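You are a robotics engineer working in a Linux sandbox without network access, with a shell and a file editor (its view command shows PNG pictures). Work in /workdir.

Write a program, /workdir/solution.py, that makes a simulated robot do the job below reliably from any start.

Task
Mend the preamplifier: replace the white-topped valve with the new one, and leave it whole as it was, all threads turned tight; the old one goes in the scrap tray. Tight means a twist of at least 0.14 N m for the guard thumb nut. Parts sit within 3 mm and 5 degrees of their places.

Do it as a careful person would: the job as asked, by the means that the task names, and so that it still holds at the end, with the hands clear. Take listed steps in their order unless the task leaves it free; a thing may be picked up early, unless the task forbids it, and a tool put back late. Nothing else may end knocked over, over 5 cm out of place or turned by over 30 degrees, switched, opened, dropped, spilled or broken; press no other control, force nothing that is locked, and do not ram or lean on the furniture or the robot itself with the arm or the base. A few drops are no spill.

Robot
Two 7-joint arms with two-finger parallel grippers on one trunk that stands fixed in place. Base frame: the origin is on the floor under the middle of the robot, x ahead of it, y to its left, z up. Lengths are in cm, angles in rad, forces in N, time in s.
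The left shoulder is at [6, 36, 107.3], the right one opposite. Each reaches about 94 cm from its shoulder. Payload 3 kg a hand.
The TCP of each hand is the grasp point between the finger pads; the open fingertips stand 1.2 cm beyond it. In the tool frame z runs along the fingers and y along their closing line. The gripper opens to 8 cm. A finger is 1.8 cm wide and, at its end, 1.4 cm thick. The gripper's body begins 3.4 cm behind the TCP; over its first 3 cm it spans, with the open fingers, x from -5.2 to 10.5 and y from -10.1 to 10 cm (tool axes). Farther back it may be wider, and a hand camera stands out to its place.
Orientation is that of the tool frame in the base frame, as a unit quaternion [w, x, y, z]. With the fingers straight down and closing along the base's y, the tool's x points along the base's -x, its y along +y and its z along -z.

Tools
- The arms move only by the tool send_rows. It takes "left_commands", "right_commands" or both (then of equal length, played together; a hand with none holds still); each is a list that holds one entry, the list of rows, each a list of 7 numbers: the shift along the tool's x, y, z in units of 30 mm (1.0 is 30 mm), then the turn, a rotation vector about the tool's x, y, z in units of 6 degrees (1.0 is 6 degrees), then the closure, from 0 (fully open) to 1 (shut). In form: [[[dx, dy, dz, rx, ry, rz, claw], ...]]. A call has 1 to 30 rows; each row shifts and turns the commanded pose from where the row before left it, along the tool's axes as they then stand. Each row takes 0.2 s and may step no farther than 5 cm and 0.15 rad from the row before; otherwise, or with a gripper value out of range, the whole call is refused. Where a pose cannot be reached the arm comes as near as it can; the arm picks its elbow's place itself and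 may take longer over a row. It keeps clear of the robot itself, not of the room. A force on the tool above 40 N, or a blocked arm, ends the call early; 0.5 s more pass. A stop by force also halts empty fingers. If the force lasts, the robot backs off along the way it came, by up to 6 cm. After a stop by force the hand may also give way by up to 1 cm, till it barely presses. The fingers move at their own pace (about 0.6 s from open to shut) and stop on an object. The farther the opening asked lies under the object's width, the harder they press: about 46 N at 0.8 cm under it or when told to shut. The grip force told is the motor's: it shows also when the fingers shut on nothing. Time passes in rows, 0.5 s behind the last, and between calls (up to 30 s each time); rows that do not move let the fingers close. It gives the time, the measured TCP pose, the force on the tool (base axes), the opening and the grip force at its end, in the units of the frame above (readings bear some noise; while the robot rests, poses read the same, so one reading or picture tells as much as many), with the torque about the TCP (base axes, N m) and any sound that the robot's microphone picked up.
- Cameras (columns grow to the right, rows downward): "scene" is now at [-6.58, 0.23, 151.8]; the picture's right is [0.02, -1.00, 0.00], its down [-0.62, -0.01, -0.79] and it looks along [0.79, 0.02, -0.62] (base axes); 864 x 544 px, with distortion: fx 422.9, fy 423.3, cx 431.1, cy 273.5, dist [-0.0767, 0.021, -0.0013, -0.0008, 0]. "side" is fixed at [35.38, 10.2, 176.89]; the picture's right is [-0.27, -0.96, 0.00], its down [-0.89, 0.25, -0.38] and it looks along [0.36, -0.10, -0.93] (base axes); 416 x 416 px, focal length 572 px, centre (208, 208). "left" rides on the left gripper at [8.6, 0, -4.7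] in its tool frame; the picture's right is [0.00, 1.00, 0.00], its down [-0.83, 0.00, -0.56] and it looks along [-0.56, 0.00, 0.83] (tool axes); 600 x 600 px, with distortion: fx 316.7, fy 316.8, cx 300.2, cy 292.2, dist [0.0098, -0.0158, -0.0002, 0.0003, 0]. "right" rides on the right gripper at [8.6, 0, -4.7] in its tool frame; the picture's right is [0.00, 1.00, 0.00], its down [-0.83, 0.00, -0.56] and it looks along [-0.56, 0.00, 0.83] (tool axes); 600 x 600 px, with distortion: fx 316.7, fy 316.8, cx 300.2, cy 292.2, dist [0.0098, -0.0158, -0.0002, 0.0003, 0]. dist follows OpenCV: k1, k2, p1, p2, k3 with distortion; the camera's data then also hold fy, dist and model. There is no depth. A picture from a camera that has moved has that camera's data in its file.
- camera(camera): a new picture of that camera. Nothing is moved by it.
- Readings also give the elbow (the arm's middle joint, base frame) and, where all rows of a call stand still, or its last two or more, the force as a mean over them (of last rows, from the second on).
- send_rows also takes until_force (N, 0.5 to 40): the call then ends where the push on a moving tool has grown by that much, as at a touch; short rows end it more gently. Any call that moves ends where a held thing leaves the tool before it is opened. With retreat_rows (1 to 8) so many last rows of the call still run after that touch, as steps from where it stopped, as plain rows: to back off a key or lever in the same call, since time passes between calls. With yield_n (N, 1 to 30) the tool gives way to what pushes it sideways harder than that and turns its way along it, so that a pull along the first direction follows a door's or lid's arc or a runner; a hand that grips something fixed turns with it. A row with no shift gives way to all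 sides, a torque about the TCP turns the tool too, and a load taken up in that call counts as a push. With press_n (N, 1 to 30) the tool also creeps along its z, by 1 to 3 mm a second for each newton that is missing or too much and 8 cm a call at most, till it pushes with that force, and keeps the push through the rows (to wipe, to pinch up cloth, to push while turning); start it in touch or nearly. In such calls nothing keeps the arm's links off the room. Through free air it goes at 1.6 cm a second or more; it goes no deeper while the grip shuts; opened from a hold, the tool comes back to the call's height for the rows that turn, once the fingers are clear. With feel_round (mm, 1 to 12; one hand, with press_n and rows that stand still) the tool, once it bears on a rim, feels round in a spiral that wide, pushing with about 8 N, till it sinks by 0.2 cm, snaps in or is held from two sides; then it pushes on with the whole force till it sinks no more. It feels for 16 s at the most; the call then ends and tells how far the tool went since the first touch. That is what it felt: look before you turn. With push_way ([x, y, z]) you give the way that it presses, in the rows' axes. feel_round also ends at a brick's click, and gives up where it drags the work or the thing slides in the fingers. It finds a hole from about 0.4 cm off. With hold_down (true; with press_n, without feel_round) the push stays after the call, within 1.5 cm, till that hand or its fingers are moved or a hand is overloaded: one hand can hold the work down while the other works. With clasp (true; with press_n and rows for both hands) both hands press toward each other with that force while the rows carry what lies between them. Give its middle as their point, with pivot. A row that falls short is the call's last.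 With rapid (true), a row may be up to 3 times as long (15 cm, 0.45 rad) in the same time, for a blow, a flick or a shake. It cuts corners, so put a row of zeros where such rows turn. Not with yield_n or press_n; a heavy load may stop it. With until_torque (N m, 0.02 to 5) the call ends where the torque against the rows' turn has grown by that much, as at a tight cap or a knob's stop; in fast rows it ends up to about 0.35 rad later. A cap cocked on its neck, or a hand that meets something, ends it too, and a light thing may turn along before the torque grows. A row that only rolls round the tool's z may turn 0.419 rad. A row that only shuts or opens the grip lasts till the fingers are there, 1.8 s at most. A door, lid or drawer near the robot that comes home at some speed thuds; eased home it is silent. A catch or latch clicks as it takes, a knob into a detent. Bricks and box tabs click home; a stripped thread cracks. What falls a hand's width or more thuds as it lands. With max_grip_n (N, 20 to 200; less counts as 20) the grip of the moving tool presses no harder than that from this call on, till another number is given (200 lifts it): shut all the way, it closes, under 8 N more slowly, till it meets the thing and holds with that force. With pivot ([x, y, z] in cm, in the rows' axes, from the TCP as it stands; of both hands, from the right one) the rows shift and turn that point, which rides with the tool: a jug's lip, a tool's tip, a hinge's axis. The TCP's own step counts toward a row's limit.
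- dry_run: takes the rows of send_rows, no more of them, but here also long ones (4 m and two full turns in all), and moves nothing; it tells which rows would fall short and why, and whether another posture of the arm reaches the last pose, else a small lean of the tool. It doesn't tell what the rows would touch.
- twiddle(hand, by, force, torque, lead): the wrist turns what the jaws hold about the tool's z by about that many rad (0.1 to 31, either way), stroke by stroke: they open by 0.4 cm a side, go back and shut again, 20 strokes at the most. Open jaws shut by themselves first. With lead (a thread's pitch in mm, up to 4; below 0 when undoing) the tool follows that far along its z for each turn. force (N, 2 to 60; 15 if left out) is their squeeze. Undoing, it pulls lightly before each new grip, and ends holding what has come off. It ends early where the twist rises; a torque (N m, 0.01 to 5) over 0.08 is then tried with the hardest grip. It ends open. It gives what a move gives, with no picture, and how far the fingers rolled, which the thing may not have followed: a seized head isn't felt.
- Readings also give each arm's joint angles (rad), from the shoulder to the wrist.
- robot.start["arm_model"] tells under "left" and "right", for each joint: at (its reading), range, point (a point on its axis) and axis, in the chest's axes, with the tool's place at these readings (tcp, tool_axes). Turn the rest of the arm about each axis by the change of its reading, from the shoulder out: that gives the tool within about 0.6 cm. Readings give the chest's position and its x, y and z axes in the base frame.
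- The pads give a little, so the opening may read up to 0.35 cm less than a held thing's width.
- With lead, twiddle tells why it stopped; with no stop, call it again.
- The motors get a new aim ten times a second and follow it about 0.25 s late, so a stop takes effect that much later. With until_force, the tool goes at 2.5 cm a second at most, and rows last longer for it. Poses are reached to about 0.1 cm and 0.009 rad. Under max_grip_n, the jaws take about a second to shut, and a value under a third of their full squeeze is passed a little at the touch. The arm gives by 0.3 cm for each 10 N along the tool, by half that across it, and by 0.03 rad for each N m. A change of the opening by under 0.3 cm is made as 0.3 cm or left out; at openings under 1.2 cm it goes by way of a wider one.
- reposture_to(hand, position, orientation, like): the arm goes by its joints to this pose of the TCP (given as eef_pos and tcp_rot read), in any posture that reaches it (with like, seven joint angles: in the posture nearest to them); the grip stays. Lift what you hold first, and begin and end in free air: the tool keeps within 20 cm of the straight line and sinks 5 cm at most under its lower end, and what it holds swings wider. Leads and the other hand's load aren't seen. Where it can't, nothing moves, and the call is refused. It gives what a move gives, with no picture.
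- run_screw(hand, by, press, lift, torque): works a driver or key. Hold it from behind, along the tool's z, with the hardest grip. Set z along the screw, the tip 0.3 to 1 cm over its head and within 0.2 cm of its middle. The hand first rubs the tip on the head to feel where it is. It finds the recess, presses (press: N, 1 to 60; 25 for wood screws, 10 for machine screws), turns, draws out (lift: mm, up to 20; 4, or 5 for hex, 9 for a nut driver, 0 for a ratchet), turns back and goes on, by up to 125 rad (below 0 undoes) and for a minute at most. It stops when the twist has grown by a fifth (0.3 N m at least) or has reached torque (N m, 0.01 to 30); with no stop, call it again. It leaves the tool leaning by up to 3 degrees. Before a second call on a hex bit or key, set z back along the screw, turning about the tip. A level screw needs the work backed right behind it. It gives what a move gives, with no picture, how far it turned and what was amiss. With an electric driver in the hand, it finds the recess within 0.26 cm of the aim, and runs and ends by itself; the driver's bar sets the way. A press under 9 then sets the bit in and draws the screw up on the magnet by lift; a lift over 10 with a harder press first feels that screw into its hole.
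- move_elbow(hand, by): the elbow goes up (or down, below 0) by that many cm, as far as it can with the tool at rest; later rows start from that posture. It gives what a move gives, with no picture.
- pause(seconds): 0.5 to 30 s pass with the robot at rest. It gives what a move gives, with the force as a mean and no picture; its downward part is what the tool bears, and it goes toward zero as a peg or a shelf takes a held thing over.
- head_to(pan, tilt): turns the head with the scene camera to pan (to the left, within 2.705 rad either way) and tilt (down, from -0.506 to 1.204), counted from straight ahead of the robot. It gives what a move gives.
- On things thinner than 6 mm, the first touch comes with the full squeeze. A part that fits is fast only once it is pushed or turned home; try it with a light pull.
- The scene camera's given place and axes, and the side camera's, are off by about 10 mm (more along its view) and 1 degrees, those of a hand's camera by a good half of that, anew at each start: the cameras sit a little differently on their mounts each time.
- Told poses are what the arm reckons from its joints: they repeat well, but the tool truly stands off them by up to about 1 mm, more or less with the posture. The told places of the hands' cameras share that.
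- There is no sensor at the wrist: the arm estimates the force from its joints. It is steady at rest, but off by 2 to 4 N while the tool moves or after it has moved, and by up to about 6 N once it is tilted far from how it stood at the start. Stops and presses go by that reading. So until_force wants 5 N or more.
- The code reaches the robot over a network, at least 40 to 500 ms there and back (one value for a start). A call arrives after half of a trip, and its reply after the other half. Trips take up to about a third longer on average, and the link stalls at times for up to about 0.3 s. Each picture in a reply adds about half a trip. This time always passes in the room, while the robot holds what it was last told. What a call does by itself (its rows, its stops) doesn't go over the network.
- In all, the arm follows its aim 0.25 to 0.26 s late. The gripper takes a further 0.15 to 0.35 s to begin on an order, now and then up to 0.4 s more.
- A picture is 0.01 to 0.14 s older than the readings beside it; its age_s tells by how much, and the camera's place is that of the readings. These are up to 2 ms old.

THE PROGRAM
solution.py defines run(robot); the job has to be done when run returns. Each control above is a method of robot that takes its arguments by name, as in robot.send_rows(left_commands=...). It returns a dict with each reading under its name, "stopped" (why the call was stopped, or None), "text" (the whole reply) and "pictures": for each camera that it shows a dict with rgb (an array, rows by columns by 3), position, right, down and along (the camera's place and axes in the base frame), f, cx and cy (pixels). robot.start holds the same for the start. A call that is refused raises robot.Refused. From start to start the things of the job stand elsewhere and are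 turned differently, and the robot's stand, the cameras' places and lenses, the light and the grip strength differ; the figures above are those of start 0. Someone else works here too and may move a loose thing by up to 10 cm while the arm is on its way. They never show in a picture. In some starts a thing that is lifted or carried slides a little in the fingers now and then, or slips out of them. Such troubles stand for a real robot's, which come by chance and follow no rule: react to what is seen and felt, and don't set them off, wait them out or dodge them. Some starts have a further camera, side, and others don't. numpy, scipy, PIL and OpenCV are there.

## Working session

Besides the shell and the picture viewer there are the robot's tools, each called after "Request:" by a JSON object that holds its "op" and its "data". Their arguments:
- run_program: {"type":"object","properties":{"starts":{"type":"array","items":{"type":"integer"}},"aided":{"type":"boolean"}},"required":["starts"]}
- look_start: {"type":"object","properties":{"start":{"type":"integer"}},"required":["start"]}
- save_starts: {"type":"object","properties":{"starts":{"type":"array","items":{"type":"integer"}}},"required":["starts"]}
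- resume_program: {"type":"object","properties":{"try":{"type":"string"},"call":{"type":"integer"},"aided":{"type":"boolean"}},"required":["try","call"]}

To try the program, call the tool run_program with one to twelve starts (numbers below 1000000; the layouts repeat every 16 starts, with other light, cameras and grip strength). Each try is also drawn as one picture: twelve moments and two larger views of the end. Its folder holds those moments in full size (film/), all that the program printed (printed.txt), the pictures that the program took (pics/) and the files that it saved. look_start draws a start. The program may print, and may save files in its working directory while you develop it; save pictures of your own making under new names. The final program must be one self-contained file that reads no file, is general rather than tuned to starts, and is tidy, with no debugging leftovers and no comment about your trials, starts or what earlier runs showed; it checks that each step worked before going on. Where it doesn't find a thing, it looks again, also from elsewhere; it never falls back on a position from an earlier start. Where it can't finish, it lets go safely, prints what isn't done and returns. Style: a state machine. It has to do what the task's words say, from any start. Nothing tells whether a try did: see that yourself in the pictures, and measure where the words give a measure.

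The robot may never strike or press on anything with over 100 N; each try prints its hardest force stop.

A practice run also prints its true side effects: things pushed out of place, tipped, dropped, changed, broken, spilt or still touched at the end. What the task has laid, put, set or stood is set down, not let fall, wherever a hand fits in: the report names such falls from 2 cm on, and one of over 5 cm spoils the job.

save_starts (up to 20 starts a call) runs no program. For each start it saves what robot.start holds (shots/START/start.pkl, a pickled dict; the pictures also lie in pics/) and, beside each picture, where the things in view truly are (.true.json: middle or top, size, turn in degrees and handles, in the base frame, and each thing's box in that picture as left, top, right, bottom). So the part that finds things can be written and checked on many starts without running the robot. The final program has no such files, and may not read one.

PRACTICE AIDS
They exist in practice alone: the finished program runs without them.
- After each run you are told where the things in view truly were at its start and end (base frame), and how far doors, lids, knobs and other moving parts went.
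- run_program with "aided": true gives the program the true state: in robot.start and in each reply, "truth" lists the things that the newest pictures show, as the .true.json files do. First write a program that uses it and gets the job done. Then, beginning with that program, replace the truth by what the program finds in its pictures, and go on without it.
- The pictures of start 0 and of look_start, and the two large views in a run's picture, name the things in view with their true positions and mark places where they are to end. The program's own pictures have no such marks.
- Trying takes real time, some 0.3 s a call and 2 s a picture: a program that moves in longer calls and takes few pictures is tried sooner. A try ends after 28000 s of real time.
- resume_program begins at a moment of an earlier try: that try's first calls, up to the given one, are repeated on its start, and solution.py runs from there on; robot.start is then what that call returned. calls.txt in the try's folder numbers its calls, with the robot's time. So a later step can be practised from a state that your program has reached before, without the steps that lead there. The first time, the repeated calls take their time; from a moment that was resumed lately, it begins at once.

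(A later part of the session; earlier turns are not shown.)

```bash
cd /workdir && cat src/00_head.py src/10_geometry.py src/15_parts.py
```

```text
import itertools
from collections import Counter
from contextlib import suppress
from enum import Enum
from typing import NamedTuple

import cv2
import numpy as np
from scipy.ndimage import binary_opening
from scipy.sparse import coo_matrix
from scipy.sparse.csgraph import connected_components
from scipy.spatial import KDTree
from scipy.spatial.transform import Rotation

# ---------------------------------------------------------------- geometry (cm; poses are 4 x 4)

EX, EY, EZ = np.eye(3)


def unit(v):
    return v / np.maximum(np.linalg.norm(v, axis=-1, keepdims=True), 1e-12)


def pose(p=(0, 0, 0), R=np.eye(3)):
    T = np.zeros((*np.broadcast_shapes(np.shape(p)[:-1], np.shape(R)[:-2]), 4, 4))
    T[..., :3, :3], T[..., :3, 3], T[..., 3, 3] = R, p, 1
    return T


def rotation(v):
    """The matrices for rotation vectors."""
    return Rotation.from_rotvec(np.reshape(v, (-1, 3))).as_matrix().reshape(*np.shape(v), 3)


def frame(p, x, y, z):
    """The pose with these axes, squared up."""
    u, _, v = np.linalg.svd(np.array([x, y, z], float).T)
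    return pose(p, u @ v)


def shift(x=0.0, y=0.0, z=0.0):
    return pose((x, y, z))


def turn(axis, degrees):
    return pose(R=rotation(axis * np.radians(degrees)))


def twist(v):
    """The pose for six numbers: a shift and a rotation vector."""
    return pose(v[..., :3], rotation(v[..., 3:]))


def rotvec(R):
    return Rotation.from_matrix(R[:3, :3]).as_rotvec()


def inv(T):
    return pose(-T[:3, :3].T @ T[:3, 3], T[:3, :3].T)


def carry(T, P):
    return np.asarray(P, float) @ T[:3, :3].T + T[:3, 3]


def heading(v):
    return float(np.degrees(np.arctan2(v[1], v[0])))


def wrap(degrees):
    return (degrees + 180.0) % 360.0 - 180.0


def between(a, b):
    """The angle between two directions, in degrees."""
    return float(np.degrees(np.arccos(np.clip(unit(a) @ unit(b), -1, 1))))


def apart(A, B):
    """How far two poses differ: (cm, degrees)."""
    D = inv(A) @ B
    return float(np.linalg.norm(D[:3, 3])), float(np.degrees(np.linalg.norm(rotvec(D))))


def raised(T, dz):
    return shift(z=dz) @ T


def lattice(xs, ys, zs):
    return np.array(list(itertools.product(xs, ys, zs)), float)


def stroke(a, b, step):
    """Points and tangents along a straight edge."""
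    a, b = np.asarray(a, float), np.asarray(b, float)
    n = max(2, int(np.linalg.norm(b - a) / step))
    return a + np.outer((np.arange(n) + 0.5) / n, b - a), np.tile(unit(b - a), (n, 1))


def circle(centre, r, step):
    """Points and tangents round a circle about z."""
    t = np.linspace(0, 2 * np.pi, max(12, int(2 * np.pi * r / step)), endpoint=False)
    return (np.asarray(centre, float) + r * np.stack([np.cos(t), np.sin(t), 0 * t], 1),
            np.stack([-np.sin(t), np.cos(t), 0 * t], 1))


class Box:
    """A block between two corners. Its edges count as outline unless it is plain."""

    def __init__(self, lo, hi, plain=False):
        self.lo, self.hi = np.minimum(lo, hi).astype(float), np.maximum(lo, hi).astype(float)
        self.plain = plain

    def outline(self, eye, step):
        edges, ends = [], (self.lo, self.hi)
        for k in range(0 if self.plain else 3):
            i, j = (k + 1) % 3, (k + 2) % 3
            for si, sj in itertools.product((0, 1), repeat=2):
                if (eye[i] - ends[si][i]) * (si - 0.5) > 0 or (eye[j] - ends[sj][j]) * (sj - 0.5) > 0:
                    a, b = self.lo.copy(), self.hi.copy()
                    a[i] = b[i] = ends[si][i]
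                    a[j] = b[j] = ends[sj][j]
                    edges.append(stroke(a, b, step))
        return edges

    def hides(self, eye, P):
        d = P - eye
        d = np.where(np.abs(d) < 1e-9, 1e-9, d)
        t0, t1 = (self.lo + 0.03 - eye) / d, (self.hi - 0.03 - eye) / d
        return np.maximum(np.minimum(t0, t1).max(-1), 0) < np.minimum(np.maximum(t0, t1).min(-1), 1)

    def distance(self, P):
        q = np.maximum(self.lo - P, P - self.hi)
        return np.linalg.norm(np.maximum(q, 0), axis=-1) + np.minimum(q.max(-1), 0)

    def skin(self, step):
        ticks = [np.linspace(a, b, 2 + int((b - a) / step)) for a, b in zip(self.lo, self.hi)]
        P = np.stack(np.meshgrid(*ticks), -1).reshape(-1, 3)
        return P[self.distance(P) > -1e-6]


class Round:
    """An upright cylinder or cone from z0 to z1; `rims` tells which of its two rims show as edges."""

    def __init__(self, r, z0, z1, x=0.0, y=0.0, r1=None, rims=(True, True), plain=False):
        self.r0, self.r1, self.z0, self.z1 = r, r if r1 is None else r1, z0, z1
        self.xy, self.rims, self.plain = np.array([x, y], float), rims, plain

    def outline(self, eye, step):
        if self.plain:
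            return []
        ends = ((self.r0, self.z0), (self.r1, self.z1))
        edges = [circle((*self.xy, z), r, step) for (r, z), shown in zip(ends, self.rims) if shown]
        off = eye[:2] - self.xy
        at_eye = self.r0 + (self.r1 - self.r0) * (eye[2] - self.z0) / (self.z1 - self.z0)
        if abs(at_eye) < np.linalg.norm(off):
            for side in (-1, 1):
                t = np.arctan2(off[1], off[0]) + side * np.arccos(at_eye / np.linalg.norm(off))
                way = np.array([np.cos(t), np.sin(t)])
                edges.append(stroke(*[(*(self.xy + r * way), z) for r, z in ends], step))
        return edges

    def hides(self, eye, P):
        d, off = P - eye, eye[:2] - self.xy
        a, b = np.maximum((d[..., :2] ** 2).sum(-1), 1e-9), d[..., :2] @ off
        disc = b * b - a * (off @ off - (min(self.r0, self.r1) - 0.03) ** 2)
        root = np.sqrt(np.maximum(disc, 0))
        dz = np.where(np.abs(d[..., 2]) < 1e-9, 1e-9, d[..., 2])
        t0, t1 = (self.z0 + 0.02 - eye[2]) / dz, (self.z1 - 0.02 - eye[2]) / dz
        enter = np.maximum(np.maximum((-b - root) / a, np.minimum(t0, t1)), 0)
        return (disc > 0) & (enter < np.minimum(np.minimum((-b + root) / a, np.maximum(t0, t1)), 1))

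    def distance(self, P):
        q = np.stack([np.linalg.norm(P[..., :2] - self.xy, axis=-1) - max(self.r0, self.r1),
                      np.maximum(self.z0 - P[..., 2], P[..., 2] - self.z1)], -1)
        return np.linalg.norm(np.maximum(q, 0), axis=-1) + np.minimum(q.max(-1), 0)

    def skin(self, step):
        ups = np.linspace(0, 1, 2 + int((self.z1 - self.z0) / step))
        return np.vstack([circle((*self.xy, self.z0 + u * (self.z1 - self.z0)),
                                 self.r0 + u * (self.r1 - self.r0), step)[0] for u in ups])


class Hole:
    """The mouth of a hole in a face that looks up (+1) or down (-1); it is outline only."""

    def __init__(self, r, z, x=0.0, y=0.0, facing=1):
        self.r, self.centre, self.facing = r, np.array([x, y, z], float), facing

    def outline(self, eye, step):
        seen = self.facing * unit(eye - self.centre)[2] > 0.2
        return [circle(self.centre, self.r, step / 3)] if seen else []


def solids(shapes):
    return [s for s in shapes if not isinstance(s, Hole)]


def skin(shapes, step):
    return np.vstack([s.skin(step) for s in solids(shapes)])


def hidden(bodies, eye, P):
    """Which points the bodies, given as (shapes, pose), hide from the eye."""
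    gone = np.zeros(P.shape[:-1], bool)
    for shapes, T in bodies:
        local_eye, local = carry(inv(T), eye), carry(inv(T), P)
        for s in solids(shapes):
            gone |= s.hides(local_eye, local)
    return gone


def distance(bodies, P):
    """How far each point is from the nearest of the bodies."""
    least = np.full(P.shape[:-1], 99.0)
    for shapes, T in bodies:
        local = carry(inv(T), P)
        for s in solids(shapes):
            least = np.minimum(least, s.distance(local))
    return least


# ---------------------------------------------------------------- the parts


class Kind:
    """One sort of part: its shapes, points inside it by their tint, and how it can rest on the bench."""

    def __init__(self, shapes, tints, rests=(np.eye(4),), yaws=(0,)):
        self.shapes, self.tints, self.rests, self.yaws = shapes, tints, rests, yaws
        self.skin = skin(shapes, 0.7)
        self.middle = np.vstack(list(tints.values())).mean(0)
        self.round = len(yaws) == 1

    def nearest_likeness(self, T, before):
        """The turn about its own axis that leaves a part at T looking the same and brings it nearest to `before`."""
        period = 1 if self.round else self.yaws.stop if self.yaws.start == 0 else 360
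        if before is None or period == 360:
            return np.eye(4)
        return turn(EZ, period * round(heading((inv(T) @ before)[:3, 0]) / period))

    def border(self, T):
        """Points on the bench just outside the part's footprint."""
        P = carry(T, self.skin)
        hull = cv2.convexHull(P[:, :2].astype(np.float32))[:, 0]
        rim = np.vstack([np.linspace(a, b, 12) for a, b in zip(hull, np.roll(hull, -1, 0))])
        run = np.cumsum(np.linalg.norm(np.diff(rim, axis=0, prepend=rim[:1]), axis=1))
        rim = rim[np.searchsorted(run, np.linspace(0, run[-1], 20, endpoint=False))]
        out = unit(np.roll(rim, -1, 0) - np.roll(rim, 1, 0))[:, ::-1] * (1, -1)
        return np.column_stack([rim + 1.1 * out, np.full(len(rim), P[:, 2].min())])


STUD_Y, STUD_TOP, SOCKET_TOP, CHASSIS_TOP = 5.6, 15.5, 6.05, 4.45
AMP = Kind(
    [Box((-3.82, -7.95, 0), (7.19, 7.95, CHASSIS_TOP)), Box((4.17, -3.94, CHASSIS_TOP), (6.88, 3.94, 8.41)),
     Box((-4.9, -6.45, 1.55), (-3.82, -1.7, 3.15), plain=True), Round(1.66, CHASSIS_TOP, SOCKET_TOP),
     *[s for y in (-STUD_Y, STUD_Y) for s in (Round(0.5, CHASSIS_TOP, 13.4, y=y, rims=(False, True)),
                                              Round(0.24, 13.4, STUD_TOP - 0.1, y=y, rims=(False, False)))]],
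    {"pale": np.vstack([lattice([-3], [-0.5, 1.5, 3.5, 7], [3]), lattice([-3, 0, 3], [-7.2, 7.2], [3.8])]),
     "grey": lattice([5.5], [-3, 0, 3], [7.5])},
    yaws=range(-30, 31, 6))
NUT = Kind(
    [Round(0.65, 0, 0.39, plain=True), Round(1.05, 0.39, 1.51), Hole(0.25, 1.51)],
    {"brass": lattice([-0.55, 0.55], [-0.55, 0.55], [0.6, 1.1])})
PLATE = Kind(
    [Box((-2.18, -6.8, 0), (2.18, 6.8, 0.98)), Hole(1.19, 0.98), Hole(0.33, 0.98, y=-STUD_Y), Hole(0.33, 0.98, y=STUD_Y)],
    {"dark": lattice([-1.5, 1.5], [-6, -3, 0, 3, 6], [0.5])},
    yaws=range(0, 180, 10))
SHIELD = Kind(
    [Round(1.92, 0, 8.55), Round(1.8, 8.55, 8.65, plain=True), Hole(1.03, 8.65)],
    {"grey": circle((0, 0, 8.65), 1.4, 0.7)[0], "dim": lattice([-0.25, 0.25], [-0.25, 0.25], [8.65])})
LYING = shift(z=1.55) @ turn(EY, 92.4) @ shift(z=-4.1)
VALVE = Kind(
    [Round(0.38, 0, 1.4, rims=(False, False)), Round(0.92, 0.4, 1.4, rims=(False, False)), Round(1.53, 1.4, 3.38),
     *[Round(r0, z0, z1, r1=r1, rims=(False, False)) for (r0, z0), (r1, z1)
       in itertools.pairwise([(1.39, 3.38), (1.39, 7.0), (1.2, 7.6), (0.8, 7.98), (0.29, 8.17)])]],
    {"black": lattice([-0.7, 0.7], [-0.7, 0.7], [1.9, 2.8]), "grey": lattice([-0.4, 0.4], [-0.4, 0.4], [1, 4.2, 5.6, 7])},
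    rests=(LYING,), yaws=range(0, 360, 15))
HOLDER = Kind(
    [Box((-2.5, -2.5, 0), (2.5, 2.5, 2.0)), Hole(1.04, 2.0)],
    {"shade": lattice([-0.3, 0.3], [-0.3, 0.3], [2]), "wood": circle((0, 0, 2), 1.85, 0.9)[0]},
    yaws=range(0, 90, 15))
IN_HOLDER = shift(z=0.6)
FULL_HOLDER = Kind(
    HOLDER.shapes,
    {"grey": lattice([-0.5, 0.5], [-0.5, 0.5], [4.5, 6, 7.5])},
    yaws=HOLDER.yaws)
TRAY = Kind(
    [Box((-6.17, -3.6, 0), (6.17, 3.6, 2.2))],
    {"red": lattice([-5.2, -2, 2, 5.2], [-2.7, 0, 2.7], [1.2])},
    yaws=range(0, 180, 12))


class Part:
    """A thing of the job. It rides on its parent (another part or a hand) or stands on the bench by itself."""

    def __init__(self, name, kind, parent=None, local=None):
        self.name, self.kind, self.parent, self.local = name, kind, parent, local
        self.seat, self.lost, self.dropped = local, parent is None, False

    @property
    def base(self):
        """The lowest of the parts that it rides on, or itself."""
        return self.parent.base if isinstance(self.parent, Part) else self

    @property
    def placed(self):
        """Whether it has been seen anywhere yet."""
        return self.base.local is not None

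    @property
    def known(self):
        return not self.base.lost

    @property
    def pose(self):
        return self.local if self.parent is None else self.parent.pose @ self.local

    @pose.setter
    def pose(self, T):
        self.local = T if self.parent is None else inv(self.parent.pose) @ T

    @property
    def body(self):
        return self.kind.shapes, self.pose

    @property
    def middle(self):
        return carry(self.pose, self.kind.middle)

    def attach(self, parent, T=None):
        T = self.pose if T is None else T
        self.parent, self.lost, self.dropped = parent, False, False
        self.pose = T


def finger_shapes(gap, grow=0.0):
    """The fingers, in the tool frame."""
    return [Box((-0.92 - grow, s * (gap / 2 - grow), z0), (0.92 + grow, s * (gap / 2 + thick + grow), z1 + grow))
            for s in (-1, 1) for z0, z1, thick in ((-0.8, 1.2, 1.5), (-1.8, -0.8, 2.1), (-3.4, -1.8, 2.65))]


PALM = [Box((-2.6, -10.2, -6.0), (2.6, 10.2, -3.4))]
HAND = [*PALM, Box((-3.2, -10.3, -10.5), (3.2, 10.3, -6.0)), Box((-5.4, -1.8, -10.0), (-2.0, 1.8, -5.6)),
        Box((6.8, -1.6, -7.0), (10.6, 1.6, -3.2)), Box((3.0, -1.0, -12.0), (9.0, 1.0, -6.5)),
        Round(4.6, -14.0, -10.0), Round(5.6, -26.0, -14.0)]
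HAND_SKIN = skin(HAND, 2.0)
```

```bash
cd /workdir && cat src/20_vision.py src/30_arm.py
```

```text
# ---------------------------------------------------------------- seeing


class Camera:
    """What is learnt about a hand's camera: how it truly sits on its mount, and the bench's colour in it."""

    def __init__(self):
        self.fix, self.wood = np.eye(4), None


class View:
    """A hand camera's picture, free of distortion, with the hand as it stood."""

    def __init__(self, picture, camera, hand, gap):
        self.K = np.array([[picture["f"], 0, picture["cx"]], [0, picture.get("fy", picture["f"]), picture["cy"]], [0, 0, 1]])
        self.size = picture["rgb"].shape[1::-1]
        maps = cv2.initUndistortRectifyMap(self.K, np.array(picture.get("dist", np.zeros(5)), float), None,
                                           self.K, self.size, cv2.CV_32FC1)
        self.rgb = cv2.remap(np.ascontiguousarray(picture["rgb"], np.float32), *maps, cv2.INTER_CUBIC,
                             borderMode=cv2.BORDER_REPLICATE).clip(0, 255)
        self.soft = cv2.GaussianBlur(self.rgb, (0, 0), 0.7)
        self.told = frame(*(picture[k] for k in ("position", "right", "down", "along")))
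        self.camera, self.hand, self.gap, self.tints = camera, hand, gap, None
        self.masks = [(PALM + finger_shapes(gap, 0.15), hand)]

    @property
    def eye(self):
        return self.told @ self.camera.fix

    def pixels(self, P):
        Q = carry(inv(self.eye), P)
        return Q[..., :2] / np.maximum(Q[..., 2:], 0.1) * self.K.diagonal()[:2] + self.K[:2, 2]

    def read(self, image, P):
        """An image's values where the points appear."""
        uv = np.clip(self.pixels(P).round().astype(int), 0, np.array(self.size) - 1)
        return image[uv[..., 1], uv[..., 0]]

    def sort_colours(self, bench, bodies=()):
        """Rates each pixel for each tint, against the wood at these points of the bench."""
        bench = bench[self.shows(bench, bodies)]
        if len(bench) > 40:
            self.camera.wood = np.median(self.read(self.soft, bench), 0)
        wood = np.median(self.soft, (0, 1)) if self.camera.wood is None else self.camera.wood
        q = np.log((cv2.GaussianBlur(self.rgb, (0, 0), 1.3) + 2) / (wood + 2)).astype(np.float32)
        light, warm, cool = q.mean(-1), q[..., 0] - q[..., 1], q[..., 2] - q[..., 1]
        above = lambda value, limit, span: np.clip(0.5 + (value - limit) / span, 0, 1)
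        grey, red = above(cool - warm, 0.15, 0.14), above(warm, 0.35, 0.3)
        self.tints = {"grey": grey, "red": red, "pale": grey * above(light, -0.4, 0.3),
                      "dark": grey * above(-light, 0.3, 0.3), "black": grey * above(-light, 0.6, 0.4),
                      "dim": above(-light, 0.2, 0.6), "shade": above(-light, 0.7, 0.5),
                      "wood": (1 - grey) * (1 - red) * above(light, -0.9, 0.3),
                      "brass": (1 - red) * (1 - grey) * np.maximum(above(-cool, 0.12, 0.12), 0.7 * above(-light, 0.3, 0.2))}

    def shows(self, P, bodies=(), border=3):
        """Which points are in the picture and hidden neither by the masks (hands and their loads) nor by the bodies."""
        uv = self.pixels(P)
        inside = (uv > border).all(-1) & (uv < np.array(self.size) - border).all(-1) & (carry(inv(self.eye), P)[..., 2] > 1)
        return inside & ~hidden([*self.masks, *bodies], self.eye[:3, 3], P)

    def open_area(self, margin):
        """The pixels that the hand leaves free."""
        mask = np.ones(self.size[::-1], np.uint8)
        for s in PALM + finger_shapes(self.gap):
            P = carry(self.hand, s.skin(1.0))
            P = P[carry(inv(self.eye), P)[:, 2] > 1.0]
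            cv2.fillConvexPoly(mask, cv2.convexHull(self.pixels(P).round().astype(np.int32)), 0)
        return cv2.erode(mask, np.ones((2 * margin + 1,) * 2, np.uint8), borderValue=1)


def stereo(a, b):
    """The points that two views from side by side (a left of b) agree on."""
    base = b.eye[:3, 3] - a.eye[:3, 3]
    down = unit(np.cross(a.eye[:3, 2], base))
    level = frame(a.eye[:3, 3], unit(base), down, np.cross(unit(base), down))
    warps = [a.K @ level[:3, :3].T @ v.eye[:3, :3] @ np.linalg.inv(v.K) for v in (a, b)]
    pad = lambda image: cv2.copyMakeBorder(image, 0, 0, 96, 0, cv2.BORDER_CONSTANT)
    left, right = (pad(cv2.warpPerspective(v.soft, H, a.size).astype(np.uint8))
                   for v, H in zip((a, b), warps))
    free = [cv2.warpPerspective(v.open_area(22), H, a.size, flags=cv2.INTER_NEAREST) for v, H in zip((a, b), warps)]
    matcher = cv2.StereoSGBM_create(0, 96, 7, P1=600, P2=4000, disp12MaxDiff=1, preFilterCap=31, uniquenessRatio=15,
                                    speckleWindowSize=150, speckleRange=1, mode=cv2.STEREO_SGBM_MODE_HH)
    disparity = matcher.compute(left, right)[:, 96:] / 16.0
    v, u = np.nonzero((disparity > 12) & (free[0] > 0))
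    d = disparity[v, u]
    good = (u - d > 6) & (free[1][v, np.maximum(u - d, 0).astype(int)] > 0)
    depth = a.K[0, 0] * np.linalg.norm(base) / d
    Q = np.stack([(u - a.K[0, 2]) / a.K[0, 0], (v - a.K[1, 2]) / a.K[1, 1], np.ones_like(d)], 1) * depth[:, None]
    return carry(level, Q[good])


def outline(view, bodies, others):
    """The visible points of the bodies' outline: their places, pixels and normals, and the pixels that each
    moves along its normal for a cm's move along x, y and z."""
    eye, points, tangents = view.eye, [np.zeros((0, 3))], [np.zeros((0, 3))]
    for shapes, T in bodies:
        local = carry(inv(T), eye[:3, 3])
        step = np.clip(np.linalg.norm(local - (0, 0, 4)) / 70, 0.12, 0.6)
        for shape in shapes:
            for P, D in shape.outline(local, step):
                points.append(carry(T, P))
                tangents.append(D @ T[:3, :3].T)
    P, D = np.vstack(points), np.vstack(tangents)
    seen = view.shows(P, [*bodies, *others], 5)
    P, D = P[seen], D[seen]
    uv, Q = view.pixels(P), carry(inv(eye), P)
    normals = unit(view.pixels(P + 0.01 * D) - uv)[:, ::-1] * (1, -1)
    g = normals * view.K.diagonal()[:2] / Q[:, 2:]
    return P, uv, normals, np.column_stack([g, -(g * Q[:, :2]).sum(1) / Q[:, 2]]) @ eye[:3, :3].T


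def slopes(view, uv, normals, width):
    """How steeply the colour changes along each normal, in half-pixel steps from -width to width."""
    along, profile = np.arange(-width - 0.5, width + 0.51, 0.5), 0
    for off in (-1.5, 0, 1.5):
        at = (uv[:, None] + along[:, None] * normals[:, None] + off * normals[:, None, ::-1] * (-1, 1)).astype(np.float32)
        profile = profile + cv2.remap(view.soft, at[..., 0], at[..., 1], cv2.INTER_LINEAR, borderMode=cv2.BORDER_REPLICATE) / 3
    return np.linalg.norm(profile[:, 2:] - profile[:, :-2], axis=2)


def nearest_edges(slope):
    """For each row of slopes, how far from the middle the likeliest edge lies (px), and how strong it is."""
    along = (np.arange(slope.shape[1]) - slope.shape[1] // 2) / 2
    peak = (slope[:, 1:-1] >= slope[:, 2:]) & (slope[:, 1:-1] > slope[:, :-2])
    merit = np.where(peak, np.sqrt(slope[:, 1:-1]) * np.exp(-0.5 * (along[1:-1] / (0.6 * along[-1])) ** 2), 0)
    k, row = merit.argmax(1) + 1, np.arange(len(slope))
    a, b, c = slope[row, k - 1], slope[row, k], slope[row, k + 1]
    found = merit.max(1) > 0
    return (along[k] + 0.25 * (a - c) / np.minimum(a - 2 * b + c, -1e-6)) * found, b * found


def vote(J, slope):
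    """The move, in units of its spread, that puts most of the outline on edges; J gives the pixels for a unit."""
    dice, every = np.random.default_rng(0), 1 + len(J) // 500
    J, gain = J[::every], np.tanh(slope[::every] / 18).astype(np.float32)
    moves, rows = np.vstack([np.zeros(12), dice.normal(0, 0.85, (2500, 12))]), np.arange(len(J))
    free = np.abs(J).max(0) > 0
    for blur, scatter in ((3.0, 0.25), (2.0, 0.12), (1.0, 0.05), (1.0, 0.0)):
        soft = cv2.GaussianBlur(gain, (0, 1), blur)
        k = np.clip((2 * moves @ J.T + gain.shape[1] / 2).astype(int), 0, gain.shape[1] - 1)
        score = soft[rows, k].mean(1) - 0.006 * (moves[:, free] ** 2).sum(1)
        moves = moves[np.argsort(-score)[:30]]
        moves = np.vstack([moves, np.repeat(moves, 30, 0) + dice.normal(0, scatter, (900, 12))])
    return moves[0]


def fit(views, bodies, about, spread, others=(), camera=None):
    """Moves the bodies as one till their outline lies on the pictures' edges.

    They move in the frame `about`; `spread` gives the likely size of that move along and round each of its axes
    (cm, degrees; 0 forbids it). With `camera`, its place on the hand is corrected as well.
    Gives the move and the share of the outline that has an edge under it.
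    """
    spread = np.r_[spread[:3], np.radians(spread[3:]), np.r_[0.5, 0.5, 0.7, [0.01] * 3] * (camera is not None)]
    total, start, support = np.zeros(12), np.eye(4) if camera is None else camera.fix, 0.0
    for width in (40, 4, 2.5, 2, 2) if camera is None else (40, 12, 9, 6, 4, 3, 3, 2, 2, 2, 2):
        here = about @ twist(total[:6])
        levers, slope = [], []
        for view in views:
            P, uv, normals, g = outline(view, [(s, here @ inv(about) @ T) for s, T in bodies], others)
            if len(P):
                lever = [np.hstack([g @ F[:3, :3], np.cross(P - F[:3, 3], g) @ F[:3, :3]]) for F in (here, view.eye)]
                levers.append(np.hstack([lever[0], -lever[1]]) * spread)
                slope.append(slopes(view, uv, normals, width))
        if sum(map(len, levers)) < 12:
            return np.eye(4), 0.0
        J, slope = np.vstack(levers), np.vstack(slope)
        if width > 20:
            step = vote(J, slope)
        else:
            off, strength = nearest_edges(slope)
            before, left, trust = total / np.maximum(spread, 1e-9), off * 0.4, np.clip((strength - 4) / 10, 0, 1)
            for _ in range(8):
                weight = trust / (1 + (left / max(0.45, width / 5)) ** 2) ** 2
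                step = np.linalg.solve(J.T @ (J * weight[:, None]) + 2 * np.eye(12), J.T @ (weight * off) - 2 * before)
                left = off - J @ step
            support = float(np.mean(trust * (np.abs(left) < 1.2)))
        total += step * spread
        if camera is not None:
            camera.fix = start @ twist(total[6:])
    return about @ twist(total[:6]) @ inv(about), support


def likeness(views, kind, T, moves, seen):
    """How well the colours suit a part at T, shifted by each of the moves; `seen` tells which view shows which."""
    score = np.ones(len(moves))
    groups = [(tint, carry(T, P), 0.0) for tint, P in kind.tints.items()] + [("wood", kind.border(T), 0.35)]
    for tint, P, floor in groups:
        shares = [view.read(view.tints[tint], moves[:, None] + P).mean(1) for view in views]
        score *= floor + (1 - floor) * (shares * seen).sum(0) / np.maximum(seen.sum(0), 1)
    return score


def resemblance(views, kind, T, others, riders=()):
    """The likeness at one pose, from the points that show; None where no view shows most of the part."""
    groups = [(tint, carry(T, P), 0.0) for tint, P in kind.tints.items()]
    views = [view for view in views if view.shows(np.vstack([P for _, P, _ in groups]), others).mean() > 0.7]
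    score = 1.0
    for tint, P, floor in groups + [("wood", kind.border(T), 0.35)] if views else ():
        hiding = [*others, *riders] + ([(kind.shapes, T)] if floor else [])
        shown = np.concatenate([view.read(view.tints[tint], P[view.shows(P, hiding)]) for view in views])
        score *= floor + (1 - floor) * (float(shown.mean()) if len(shown) else 0.8)
    return score if views else None


def search(views, kind, places, others, riders=(), tries=7):
    """Looks for a part that rests at one of the places: by colour, then by outline. Gives its pose and a rating.

    `riders` are bodies that it carries, in its own frame.
    """
    guesses = []
    for rest in kind.rests:
        middle = places + carry(rest, kind.middle)
        seen = np.array([view.shows(middle, others) for view in views]) & (distance(others, middle) > 0.8)
        if not seen.any():
            continue
        tint = next(iter(kind.tints))
        near = [view.read(cv2.blur(view.tints[tint], (25, 25)), middle) for view in views]
        keep = (near * seen).sum(0) > 0.06 * seen.sum(0)
        for yaw in kind.yaws if keep.any() else ():
            score = likeness(views, kind, turn(EZ, yaw) @ rest, places[keep], seen[:, keep])
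            guesses += [(score[k], places[keep][k], yaw, rest) for k in np.argsort(-score)[:60] if score[k] > 0.12]
    best, tried = (None, 0.0), []
    for _, place, yaw, rest in sorted(guesses, key=lambda guess: -guess[0]):
        if len(tried) == tries:
            break
        if any(np.linalg.norm(place - p) < 1.6 and abs(wrap(yaw - y)) < 25 and r is rest for p, y, r in tried):
            continue
        tried.append((place, yaw, rest))
        F = pose(place) @ turn(EZ, yaw)
        bodies = [(shapes, F @ rest @ T) for shapes, T in [(kind.shapes, np.eye(4)), *riders]]
        move, support = fit(views, bodies, F, (0.8, 0.8, 0, 0, 0, 0 if kind.round else 10), others)
        alike = resemblance(views, kind, move @ F @ rest, others, [(shapes, move @ T) for shapes, T in bodies[1:]])
        rating = support * (alike or 0.0) ** 0.5
        if rating > best[1]:
            best = move @ F @ rest, rating
    return best


def stripe(view, T, others):
    """Where the white stripe is on a standing valve's base: degrees round its axis, and how squarely it was seen."""
    angles = np.radians(np.arange(0, 360, 1.5))
    out = np.stack([np.cos(angles), np.sin(angles), 0 * angles], 1)
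    P = carry(T, 1.58 * out + np.linspace(1.8, 3.0, 7)[:, None, None] * EZ)
    facing = out @ T[:3, :3].T @ unit((view.eye[:3, 3] - T[:3, 3]) * (1, 1, 0))
    uv = view.pixels(P).astype(np.float32)
    light = np.median(np.log(cv2.remap(view.soft.mean(2), uv[..., 0], uv[..., 1], cv2.INTER_LINEAR) + 5), 0)
    ridge = (light - np.maximum(np.roll(light, 10), np.roll(light, -10))) * ((facing > 0.45) & view.shows(P, others).all(0))
    k = ridge.argmax()
    if ridge[k] < 0.25:
        return None, 0.0
    near = np.arange(-7, 8)
    weight = np.maximum(np.take(light, k + near, mode="wrap") - light[k] + 0.6 * ridge[k], 0)
    return 1.5 * (k + near @ weight / weight.sum()), facing[k]


# ---------------------------------------------------------------- the arms

DOWN = pose(R=np.diag([-1.0, 1.0, -1.0]))
MOUNT = frame((8.6, 0, -4.7), (0, 1, 0), (-0.83, 0, -0.56), (-0.56, 0, 0.83))
TOUCH = 6.0


class Trouble(Exception):
    """A step did not work out."""


def swing(A, B):
    """The turn from A to B, split into a tilt of the tool's axis and a spin about it."""
    a, b = A[:3, 2], B[..., :3, 2]
    tilt = unit(np.cross(a, b)) * np.arccos(np.clip(b @ a, -1, 1))[..., None]
    tipped = rotation(tilt) @ A[:3, :3]
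    return tilt, np.arctan2(*[(B[..., :3, 0] * tipped[..., k]).sum(-1) for k in (1, 0)])


def path(A, B, via=(), laps=0, cm=3.5, degrees=7.0):
    """Poses in small steps from A (left out) to B. A via point is a place and the share of the turn made there."""
    tilt, spin = swing(A, B)
    spin += 2 * np.pi * laps
    angle, legs = np.degrees(np.hypot(np.linalg.norm(tilt), spin)), []
    for (p, s), (q, t) in itertools.pairwise([(A[:3, 3], 0), *via, (B[:3, 3], 1)]):
        n = int(max(1, np.ceil(np.linalg.norm(q - p) / cm), np.ceil((t - s) * angle / degrees)))
        u = np.r_[np.arange(1, n + 1) / n, 1][:, None]
        share = s + (t - s) * u
        legs.append(pose(p + (q - p) * u, rotation(share * tilt) @ A[:3, :3] @ rotation(share * spin * EZ)))
    return legs


class Chain:
    """The kinematics of one arm, from the robot's own model of it; it works on many postures at once."""

    def __init__(self, model, chest):
        self.rest = np.array(model["at"])
        self.low, self.high = np.array(model["range"]).T
        self.points, self.axes = carry(chest, model["point"]), unit(np.array(model["axis"]) @ chest[:3, :3].T)
        self.tool = chest @ frame(model["tcp"], *model["tool_axes"])
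        bent = np.tile(self.rest, (100, 1))
        bent[:, 3] = np.linspace(self.low[3], self.high[3], 100)
        self.low[3] = bent[np.linalg.norm(self.forward(bent)[1][:, 5] - self.points[0], axis=1).argmax(), 3] + 0.1

    def spin_range(self, q):
        """How far the last joint lets the tool spin about its axis from a posture, either way."""
        return np.sort((np.array([self.low[6], self.high[6]]) - q[6]) * np.sign(self.axes[6] @ self.tool[:3, 2]))

    def forward(self, q):
        """The tool's pose, and a point and the direction of each joint's axis."""
        turns, R, t = rotation(self.axes * (q - self.rest)[..., None]), np.eye(3), 0.0
        points, axes = np.empty((*q.shape, 3)), np.empty((*q.shape, 3))
        for k in range(7):
            points[:, k], axes[:, k] = R @ self.points[k] + t, R @ self.axes[k]
            R = R @ turns[:, k]
            t = points[:, k] - R @ self.points[k]
        return pose(t, R) @ self.tool, points, axes

    @staticmethod
    def jacobian(T, points, axes):
        return np.concatenate([np.cross(axes, T[:, None, :3, 3] - points) / 30, axes], 2)

    def step(self, q, goals):
        """The postures near q at the goals, their room (rad) to the joints' ends, and points from elbow to wrist."""
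        for _ in range(4):
            T, points, axes = self.forward(q)
            miss = np.hstack([(goals[:, :3, 3] - T[:, :3, 3]) / 30, np.cross(T[:, :3, :3], goals[:, :3, :3], axis=1).sum(2) / 2])
            if np.abs(miss).max() < 2e-3:
                break
            J = self.jacobian(T, points, axes)
            change = (J @ np.linalg.solve(J.swapaxes(1, 2) @ J + 1e-4 * np.eye(6), miss[..., None]))[..., 0]
            q = np.clip(q + change / np.maximum(1, np.abs(change).max(1, keepdims=True) / 0.6), self.low, self.high)
        room = np.where(np.abs(miss).max(1) < 0.01, np.minimum(q - self.low, self.high - q).min(1), -1.0)
        return q, room, np.linspace(points[:, 3], points[:, 5], 4, axis=1)

    def elbow_up(self, q):
        """The postures with the tool where it is and the elbow as high as it goes."""
        goals = self.forward(q)[0]
        for _ in range(8):
            T, points, axes = self.forward(q)
            idle = np.linalg.svd(self.jacobian(T, points, axes))[0][..., -1]
            rise = (idle[:, :3] * np.cross(axes[:, :3], points[:, 3:4] - points[:, :3])[..., 2]).sum(1, keepdims=True)
            q = self.step(q + idle * np.clip(rise / 8, -0.4, 0.4), goals)[0]
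        return q


class Arm:
    """One arm with its hand and camera."""

    def __init__(self, robot, name, readings):
        self.robot, self.name, self.readings, self.camera = robot, name, readings, Camera()
        self.chain = Chain(readings["arm_model"][name], frame(readings["chest position"], *readings["chest axes"]))
        self.shoulder, self.side = self.chain.points[0], 1 if name == "left" else -1
        self.elbow_room = abs(self.shoulder[1]) + 9
        self.home = pose(self.shoulder + (42, 0, 11)) @ DOWN
        self.home_joints = self.trace(path(self.chain.tool, self.home)[0], self.chain.rest)[0]
        self.claw = 0.0 if self.gap > 7.8 else 1.0

    def reading(self, what):
        return np.array(self.readings[f"{self.name}_{what}"], float)

    @property
    def pose(self):
        w, x, y, z = self.reading("tcp_rot")
        return pose(self.reading("eef_pos"), Rotation.from_quat([x, y, z, w]).as_matrix())

    @property
    def gap(self):
        return float(self.reading("finger_gap"))

    @property
    def body(self):
        return HAND + finger_shapes(self.gap), self.pose

    def trace(self, poses, q):
        """Foresees a way through the poses. Gives the last posture, the joints' room and the forearm at each pose,
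        and the rows before which the elbow must be raised to keep it from swinging out too far."""
        q, rooms, forearms, halts = q[None], [], [], []
        for k, T in enumerate(poses):
            ahead = self.chain.step(q, T[None])
            if self.side * ahead[2][0, 0, 1] > self.elbow_room:
                ahead = self.chain.step(self.chain.elbow_up(q), T[None])
                halts.append(k)
            q, room, forearm = ahead
            rooms.append(room[0] if self.side * forearm[0, 0, 1] < self.elbow_room else -1.0)
            forearms.append(forearm[0])
        return q[0], np.array(rooms), np.array(forearms), halts

    def reach(self, goals, lift):
        """For each goal the joints' room there and `lift` above it, coming from home, and the forearm there."""
        above = raised(goals, lift)
        tilt, spin = swing(self.home, goals)
        least = self.chain.spin_range(self.home_joints).mean() - np.pi
        spin = (spin - least) % (2 * np.pi) + least
        q = np.tile(self.home_joints, (len(goals), 1))
        for u in np.arange(1, 9) / 8:
            q, room, forearm = self.chain.step(q, pose(self.home[:3, 3] * (1 - u) + above[:, :3, 3] * u,
                                                 rotation(u * tilt) @ self.home[:3, :3] @ rotation(u * spin[:, None] * EZ)))
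        out = self.side * forearm[:, 0, 1] > self.elbow_room - 2
        if out.any():
            q[out] = self.chain.elbow_up(q[out])
        q, below, forearm = self.chain.step(q, goals)
        below[self.side * forearm[:, 0, 1] > self.elbow_room - 1] = -1.0
        return np.minimum(room, below), forearm

    def call(self, tool, **arguments):
        reply = getattr(self.robot, tool)(**arguments)
        self.readings.update(reply)
        return reply

    def picture(self):
        return View(self.call("camera", camera=self.name)["pictures"][self.name], self.camera, self.pose, self.gap)

    def play(self, poses, **options):
        """One row for each pose, from where the hand is. Tells why it stopped early, or None."""
        steps = [inv(A) @ B for A, B in itertools.pairwise([self.pose, *poses])]
        rows = [[*(S[:3, 3] / 3).tolist(), *(np.degrees(rotvec(S)) / 6).tolist(), self.claw] for S in steps]
        for first in range(0, len(rows), 30):
            stopped = self.call("send_rows", **{f"{self.name}_commands": [rows[first:first + 30]]}, **options)["stopped"]
            if stopped:
                return stopped
        return None

    def follow(self, poses):
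        """Goes through the poses in free air."""
        while len(poses):
            halts = self.trace(poses[:30], self.reading("joint angles"))[3]
            if 0 in halts:
                self.call("move_elbow", hand=self.name, by=25)
                halts = self.trace(poses[:30], self.reading("joint angles"))[3]
            count = min(halts, default=30)
            stopped = self.play(poses[:count]) if count else "its elbow has no room"
            if stopped:
                raise Trouble(f"the {self.name} arm was stopped: {stopped}")
            poses = poses[count:]

    def move(self, goal, cm=2.0):
        """A short straight move through free air."""
        stopped = self.play(path(self.pose, goal, cm=cm)[0])
        if stopped:
            raise Trouble(f"the {self.name} arm was stopped: {stopped}")

    def settle(self, goal, within=0.12):
        """A straight move, repeated for what is left of it sideways."""
        for _ in range(3):
            miss = goal[:3, 3] - self.pose[:3, 3]
            if np.linalg.norm(miss * (1, 1, 0.4)) < within and apart(self.pose, goal)[1] < 0.9:
                break
            self.move(goal)

    def feel(self, goal, cm=0.2):
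        """A slow straight move that ends at a touch. Tells whether it was stopped."""
        return bool(self.play(path(self.pose, goal, cm=cm, degrees=2)[0], until_force=TOUCH))

    def creep(self, goal, cm=0.5):
        """A slow straight move that must not meet anything."""
        for _ in range(5):
            before = self.pose
            if not self.feel(goal, cm) or apart(self.pose, goal)[0] < 0.15:
                return
            if apart(before, self.pose)[0] < 0.15:
                break
            cm = 0.2
        raise Trouble(f"the {self.name} hand met something on its way")

    def twiddle(self, **arguments):
        reply = self.call("twiddle", hand=self.name, **arguments)
        self.claw = 1.0 if self.reading("grip_force") > 5 else 1 - self.gap / 8.0
        return reply

    def jaws(self, gap):
        self.claw = float(np.clip(1 - gap / 8.0, 0, 1))
        self.play([self.pose])
```

```bash
cd /workdir && cat src/40_room.py
```

```text
# ---------------------------------------------------------------- the bench and the free air above it

ROOMY = 2.2


def thin_out(P, size):
    """One point for each occupied cell, and how many fell in it."""
    _, cell, counts = np.unique(np.floor(P / size).astype(int) @ (1, 2000, 4000000), return_inverse=True, return_counts=True)
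    return np.column_stack([np.bincount(cell, P[:, k]) for k in range(3)]) / counts[:, None], counts


def without_specks(P, link=2.0, least=25):
    """The points that belong to a cluster of some size."""
    pairs = KDTree(P).query_pairs(link, output_type="ndarray")
    cluster = connected_components(coo_matrix((np.ones(len(pairs)), pairs.T), (len(P),) * 2), directed=False)[1]
    return P[np.bincount(cluster)[cluster] >= least]


def extent(values):
    """Where values that lie densely begin and end; short dense runs don't count."""
    cell = (np.floor(values) - np.floor(values.min())).astype(int)
    counts = np.bincount(cell)
    dense = np.flatnonzero(binary_opening(counts > 0.45 * np.percentile(counts, 80), np.ones(7)))
    if not len(dense):
        raise Trouble("the bench is not in sight")
    return [np.median(values[cell == k]) for k in dense[[0, -1]]]


def gaps(groups, poses, P):
    """For each pose, the least distance from the points to each group of shapes there (6 at the most)."""
    least = np.full((len(groups), len(poses)), 6.0)
    bounds = [(Q.min(0) - 3, Q.max(0) + 3) for Q in (carry(T, skin(shapes, 9)) for shapes, T in groups)]
    P = P.astype(np.float32)
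    for first in range(0, len(poses) if len(P) else 0, 40):
        T = poses[first:first + 40].astype(np.float32)
        near = P[((P > T[:, :3, 3].min(0) - 30) & (P < T[:, :3, 3].max(0) + 30)).all(1)]
        local = (near - T[:, None, :3, 3]) @ T[:, :3, :3]
        for row, body, (lo, hi) in zip(least, groups, bounds):
            which, point = np.nonzero(((local > lo) & (local < hi)).all(2))
            np.minimum.at(row, first + which, distance([body], local[which, point]))
    return least


class Room:
    """What stands where: the bench, the job's parts, and everything else as a cloud of points."""

    def __init__(self, arms, parts):
        self.arms, self.parts = arms, parts
        self.height, self.corners, self.wood, self.clutter = 0.0, None, np.zeros((0, 3)), np.zeros((0, 3))

    def load(self, arm):
        return next((part for part in self.parts if part.parent is arm), None)

    def bodies(self, but=()):
        """The parts that are known to stand somewhere."""
        return [part.body for part in self.parts if part.known and part.parent not in self.arms and part not in but]

    def chart(self, pairs, views, height=None):
        """Learns the bench and what stands on it from stereo pairs; the views weed out points in thin air."""
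        P, counts = thin_out(np.vstack([stereo(*pair) for pair in pairs]), 1.0)
        P = P[(counts > 2) & (P[:, 2] > 45) & (P[:, 2] < 130)]
        if len(P) < 500:
            raise Trouble("the bench is not in sight")
        if height is None:
            levels = np.arange(45, 115, 0.25)
            height = levels[np.argmax([(np.abs(P[:, 2] - z) < 0.6).sum() for z in levels])]
        flat = thin_out(P[np.abs(P[:, 2] - height) < 1.0] * (1, 1, 0), 1.0)[0] + height * EZ
        front = extent(flat[:, 0])[0]
        right, left = extent(flat[flat[:, 0] < front + 14, 1])
        self.height, self.corners = height, np.array([(front, right), (np.percentile(flat[:, 0], 99), left)])
        self.wood = flat[self.inset(flat) > 0]
        for arm in self.arms:
            arm.elbow_room = max(abs(arm.shoulder[1]) + 9, (arm.side * self.corners[:, 1]).max() - 7)
        P = P[P[:, 2] > height + 1.6]
        P = P[distance(self.bodies(), P) > 2.0]
        for view in views:
            view.sort_colours(self.wood, self.bodies())
            bare = cv2.erode(view.tints["wood"], np.ones((7, 7), np.uint8))
            P = P[~(view.shows(P) & (view.read(bare, P) > 0.8))]
        self.clutter = without_specks(P) if len(P) else P

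    def inset(self, P):
        """How far inside the bench's edges the points lie."""
        return np.minimum(P[..., :2] - self.corners[0], self.corners[1] - P[..., :2]).min(-1)

    def places(self, step, margin=0.0):
        return lattice(*[np.arange(lo + margin, hi - margin, step) for lo, hi in self.corners.T], [self.height])

    def ledges(self, but):
        """Places on the flat tops of the parts."""
        tops = [carry(T, lattice(*[np.arange(lo + 0.25, hi, 0.5) for lo, hi in zip(s.lo[:2], s.hi)], [s.hi[2]]))
                for shapes, T in self.bodies(but) for s in shapes if isinstance(s, Box) and T[2, 2] > 0.9]
        return np.vstack([np.zeros((0, 3)), *tops])

    def obstacles(self, arm, spare=()):
        skins = [carry(part.pose, part.kind.skin) for part in self.parts
                 if part.placed and part.parent is not arm and part not in spare]
        hands = [carry(other.pose, np.vstack([HAND_SKIN, skin(finger_shapes(other.gap), 1.0)]))
                 for other in self.arms if other is not arm and other not in spare]
        return np.vstack([self.clutter, *skins, *hands])

    def clearance(self, arm, poses, gap, load=None, spare=()):
        """How far the hand, its fingers and its load (shapes, pose in the hand) keep from everything, at each pose."""
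        groups = [(HAND, np.eye(4)), (finger_shapes(gap), np.eye(4))] + ([load] if load else [])
        least = gaps(groups, poses, self.obstacles(arm, spare))
        for row, (shapes, T) in zip(least, groups):
            P = poses[:, :3, :3] @ carry(T, skin(shapes, 3)).T + poses[:, :3, 3:]
            row[:] = np.minimum(row, np.minimum(P[:, 2] - self.height, arm.elbow_room + 12 - arm.side * P[:, 1]).min(1))
        return least

    def forearm_room(self, arm, forearms):
        P = self.obstacles(arm, self.arms)
        near = KDTree(P).query(forearms, distance_upper_bound=12)[0] if len(P) else np.inf
        return np.minimum(near, forearms[..., 2] - self.height).min(1) - 7.0

    def ease(self, arm, poses, gap, lift, spare=(), joint_room=0.45):
        """Rates poses that the hand comes down to from `lift` above: up to 3 where all is roomy, -inf where it can't."""
        poses, rating = np.array(poses), np.full(len(poses), -np.inf)
        near = np.flatnonzero(np.linalg.norm(poses[:, :3, 3] - 21 * poses[:, :3, 2] - arm.shoulder, axis=1) < 81)
        free = np.full((2, len(near)), 6.0)
        for up in np.linspace(0, lift, 3 if lift else 1):
            free = np.minimum(free, self.clearance(arm, raised(poses[near], up), gap, spare=spare))
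            good = (free[0] > 0.4) & (free[1] > 0.05)
            near, free = near[good], free[:, good]
        if len(near):
            room, forearms = arm.reach(poses[near], lift)
            merit = 1.5 * np.minimum(free[0] / 2.5, 1) + 0.5 * np.minimum(free[1], 1) + np.minimum(room / joint_room, 1)
            rating[near] = np.where((room > 0.13) & (self.forearm_room(arm, forearms) > 0.5), merit, -np.inf)
        return rating

    def escape(self, arm, T, load, spare):
        """The small shifts that lead from a tight pose to where there is room, beginning with the pose itself."""
        steps, poses = unit(lattice((0, -1, 1), (0, -1, 1), (0, 1))), [T]
        for _ in range(9):
            trials = pose(steps) @ poses[-1]
            free = np.minimum(self.clearance(arm, trials, arm.gap, load, spare), ROOMY + 0.3)
            best = (free.min(0) + 0.3 * free.sum(0) + 0.1 * steps[:, 2]).argmax()
            if free[:, 0].min() > ROOMY or best == 0:
                break
            poses.append(trials[best])
        return poses

    def route(self, arm, goal, spare=()):
        """The shortest of many detours to the goal on which the arm stays clear of things and of its joints' ends."""
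        load, q = self.load(arm), arm.reading("joint angles")
        load = load and (load.kind.shapes, load.local)
        (*out, start), (*back_in, goal) = (self.escape(arm, T, load, spare) for T in (arm.pose, goal))
        ends = self.clearance(arm, np.array([start, goal]), arm.gap, load, spare)
        a, b, spin = start[:3, 3], goal[:3, 3], swing(start, goal)[1]
        least, most = arm.chain.spin_range(q)
        laps = [n for n in (-1, 0, 1) if least - 1.2 < spin + 2 * np.pi * n < most + 1.2]
        detours = [[]]
        for up, back in itertools.product((0, 3, 7, 12, 18, 26), (0, 5, 12, 22)):
            high = [np.r_[p[:2] + back * unit(arm.shoulder[:2] - p[:2]), min(max(a[2], b[2]) + up, 126)] for p in (a, b)]
            detours += [[(high[0], 0), (high[1], 1)], [(high[0], 0), (high[0], 1), (high[1], 1)],
                        [(high[0], 0), (high[1], 0), (high[1], 1)], [((high[0] + high[1]) / 2, 0.5)]]
            if back:
                detours.append([(a + 4 * EZ, 0), (high[0], 0), (high[1], 1), (b + 4 * EZ, 1)])
        ways = sorted((path(start, goal, via, n) for via in detours for n in laps), key=lambda legs: sum(map(len, legs)))
        rooms = {}
        for wanted in (ROOMY, 1.0):
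            for k, legs in enumerate(ways):
                poses = np.concatenate(legs)
                if k not in rooms:
                    rooms[k] = self.clearance(arm, poses, arm.gap, load, spare)
                needed = np.full(rooms[k].shape, wanted)
                for end, part in zip(ends.T, (slice(len(legs[0])), slice(-len(legs[-1]), None))):
                    needed[:, part] = np.minimum(needed[:, part], end[:, None] - 0.25)
                if (rooms[k] >= needed).all():
                    poses = [*out[1:], start, *poses, *back_in[::-1]][0 if out else 1:]
                    _, room, forearms, _ = arm.trace(poses, q)
                    least = np.where(np.arange(len(room)) < 8, np.clip(room[0] - 0.02, 0, 0.07), 0.07)
                    if (room >= least).all() and self.forearm_room(arm, forearms).min() > 0:
                        return poses
                    rooms[k][:] = -np.inf
        return None
```

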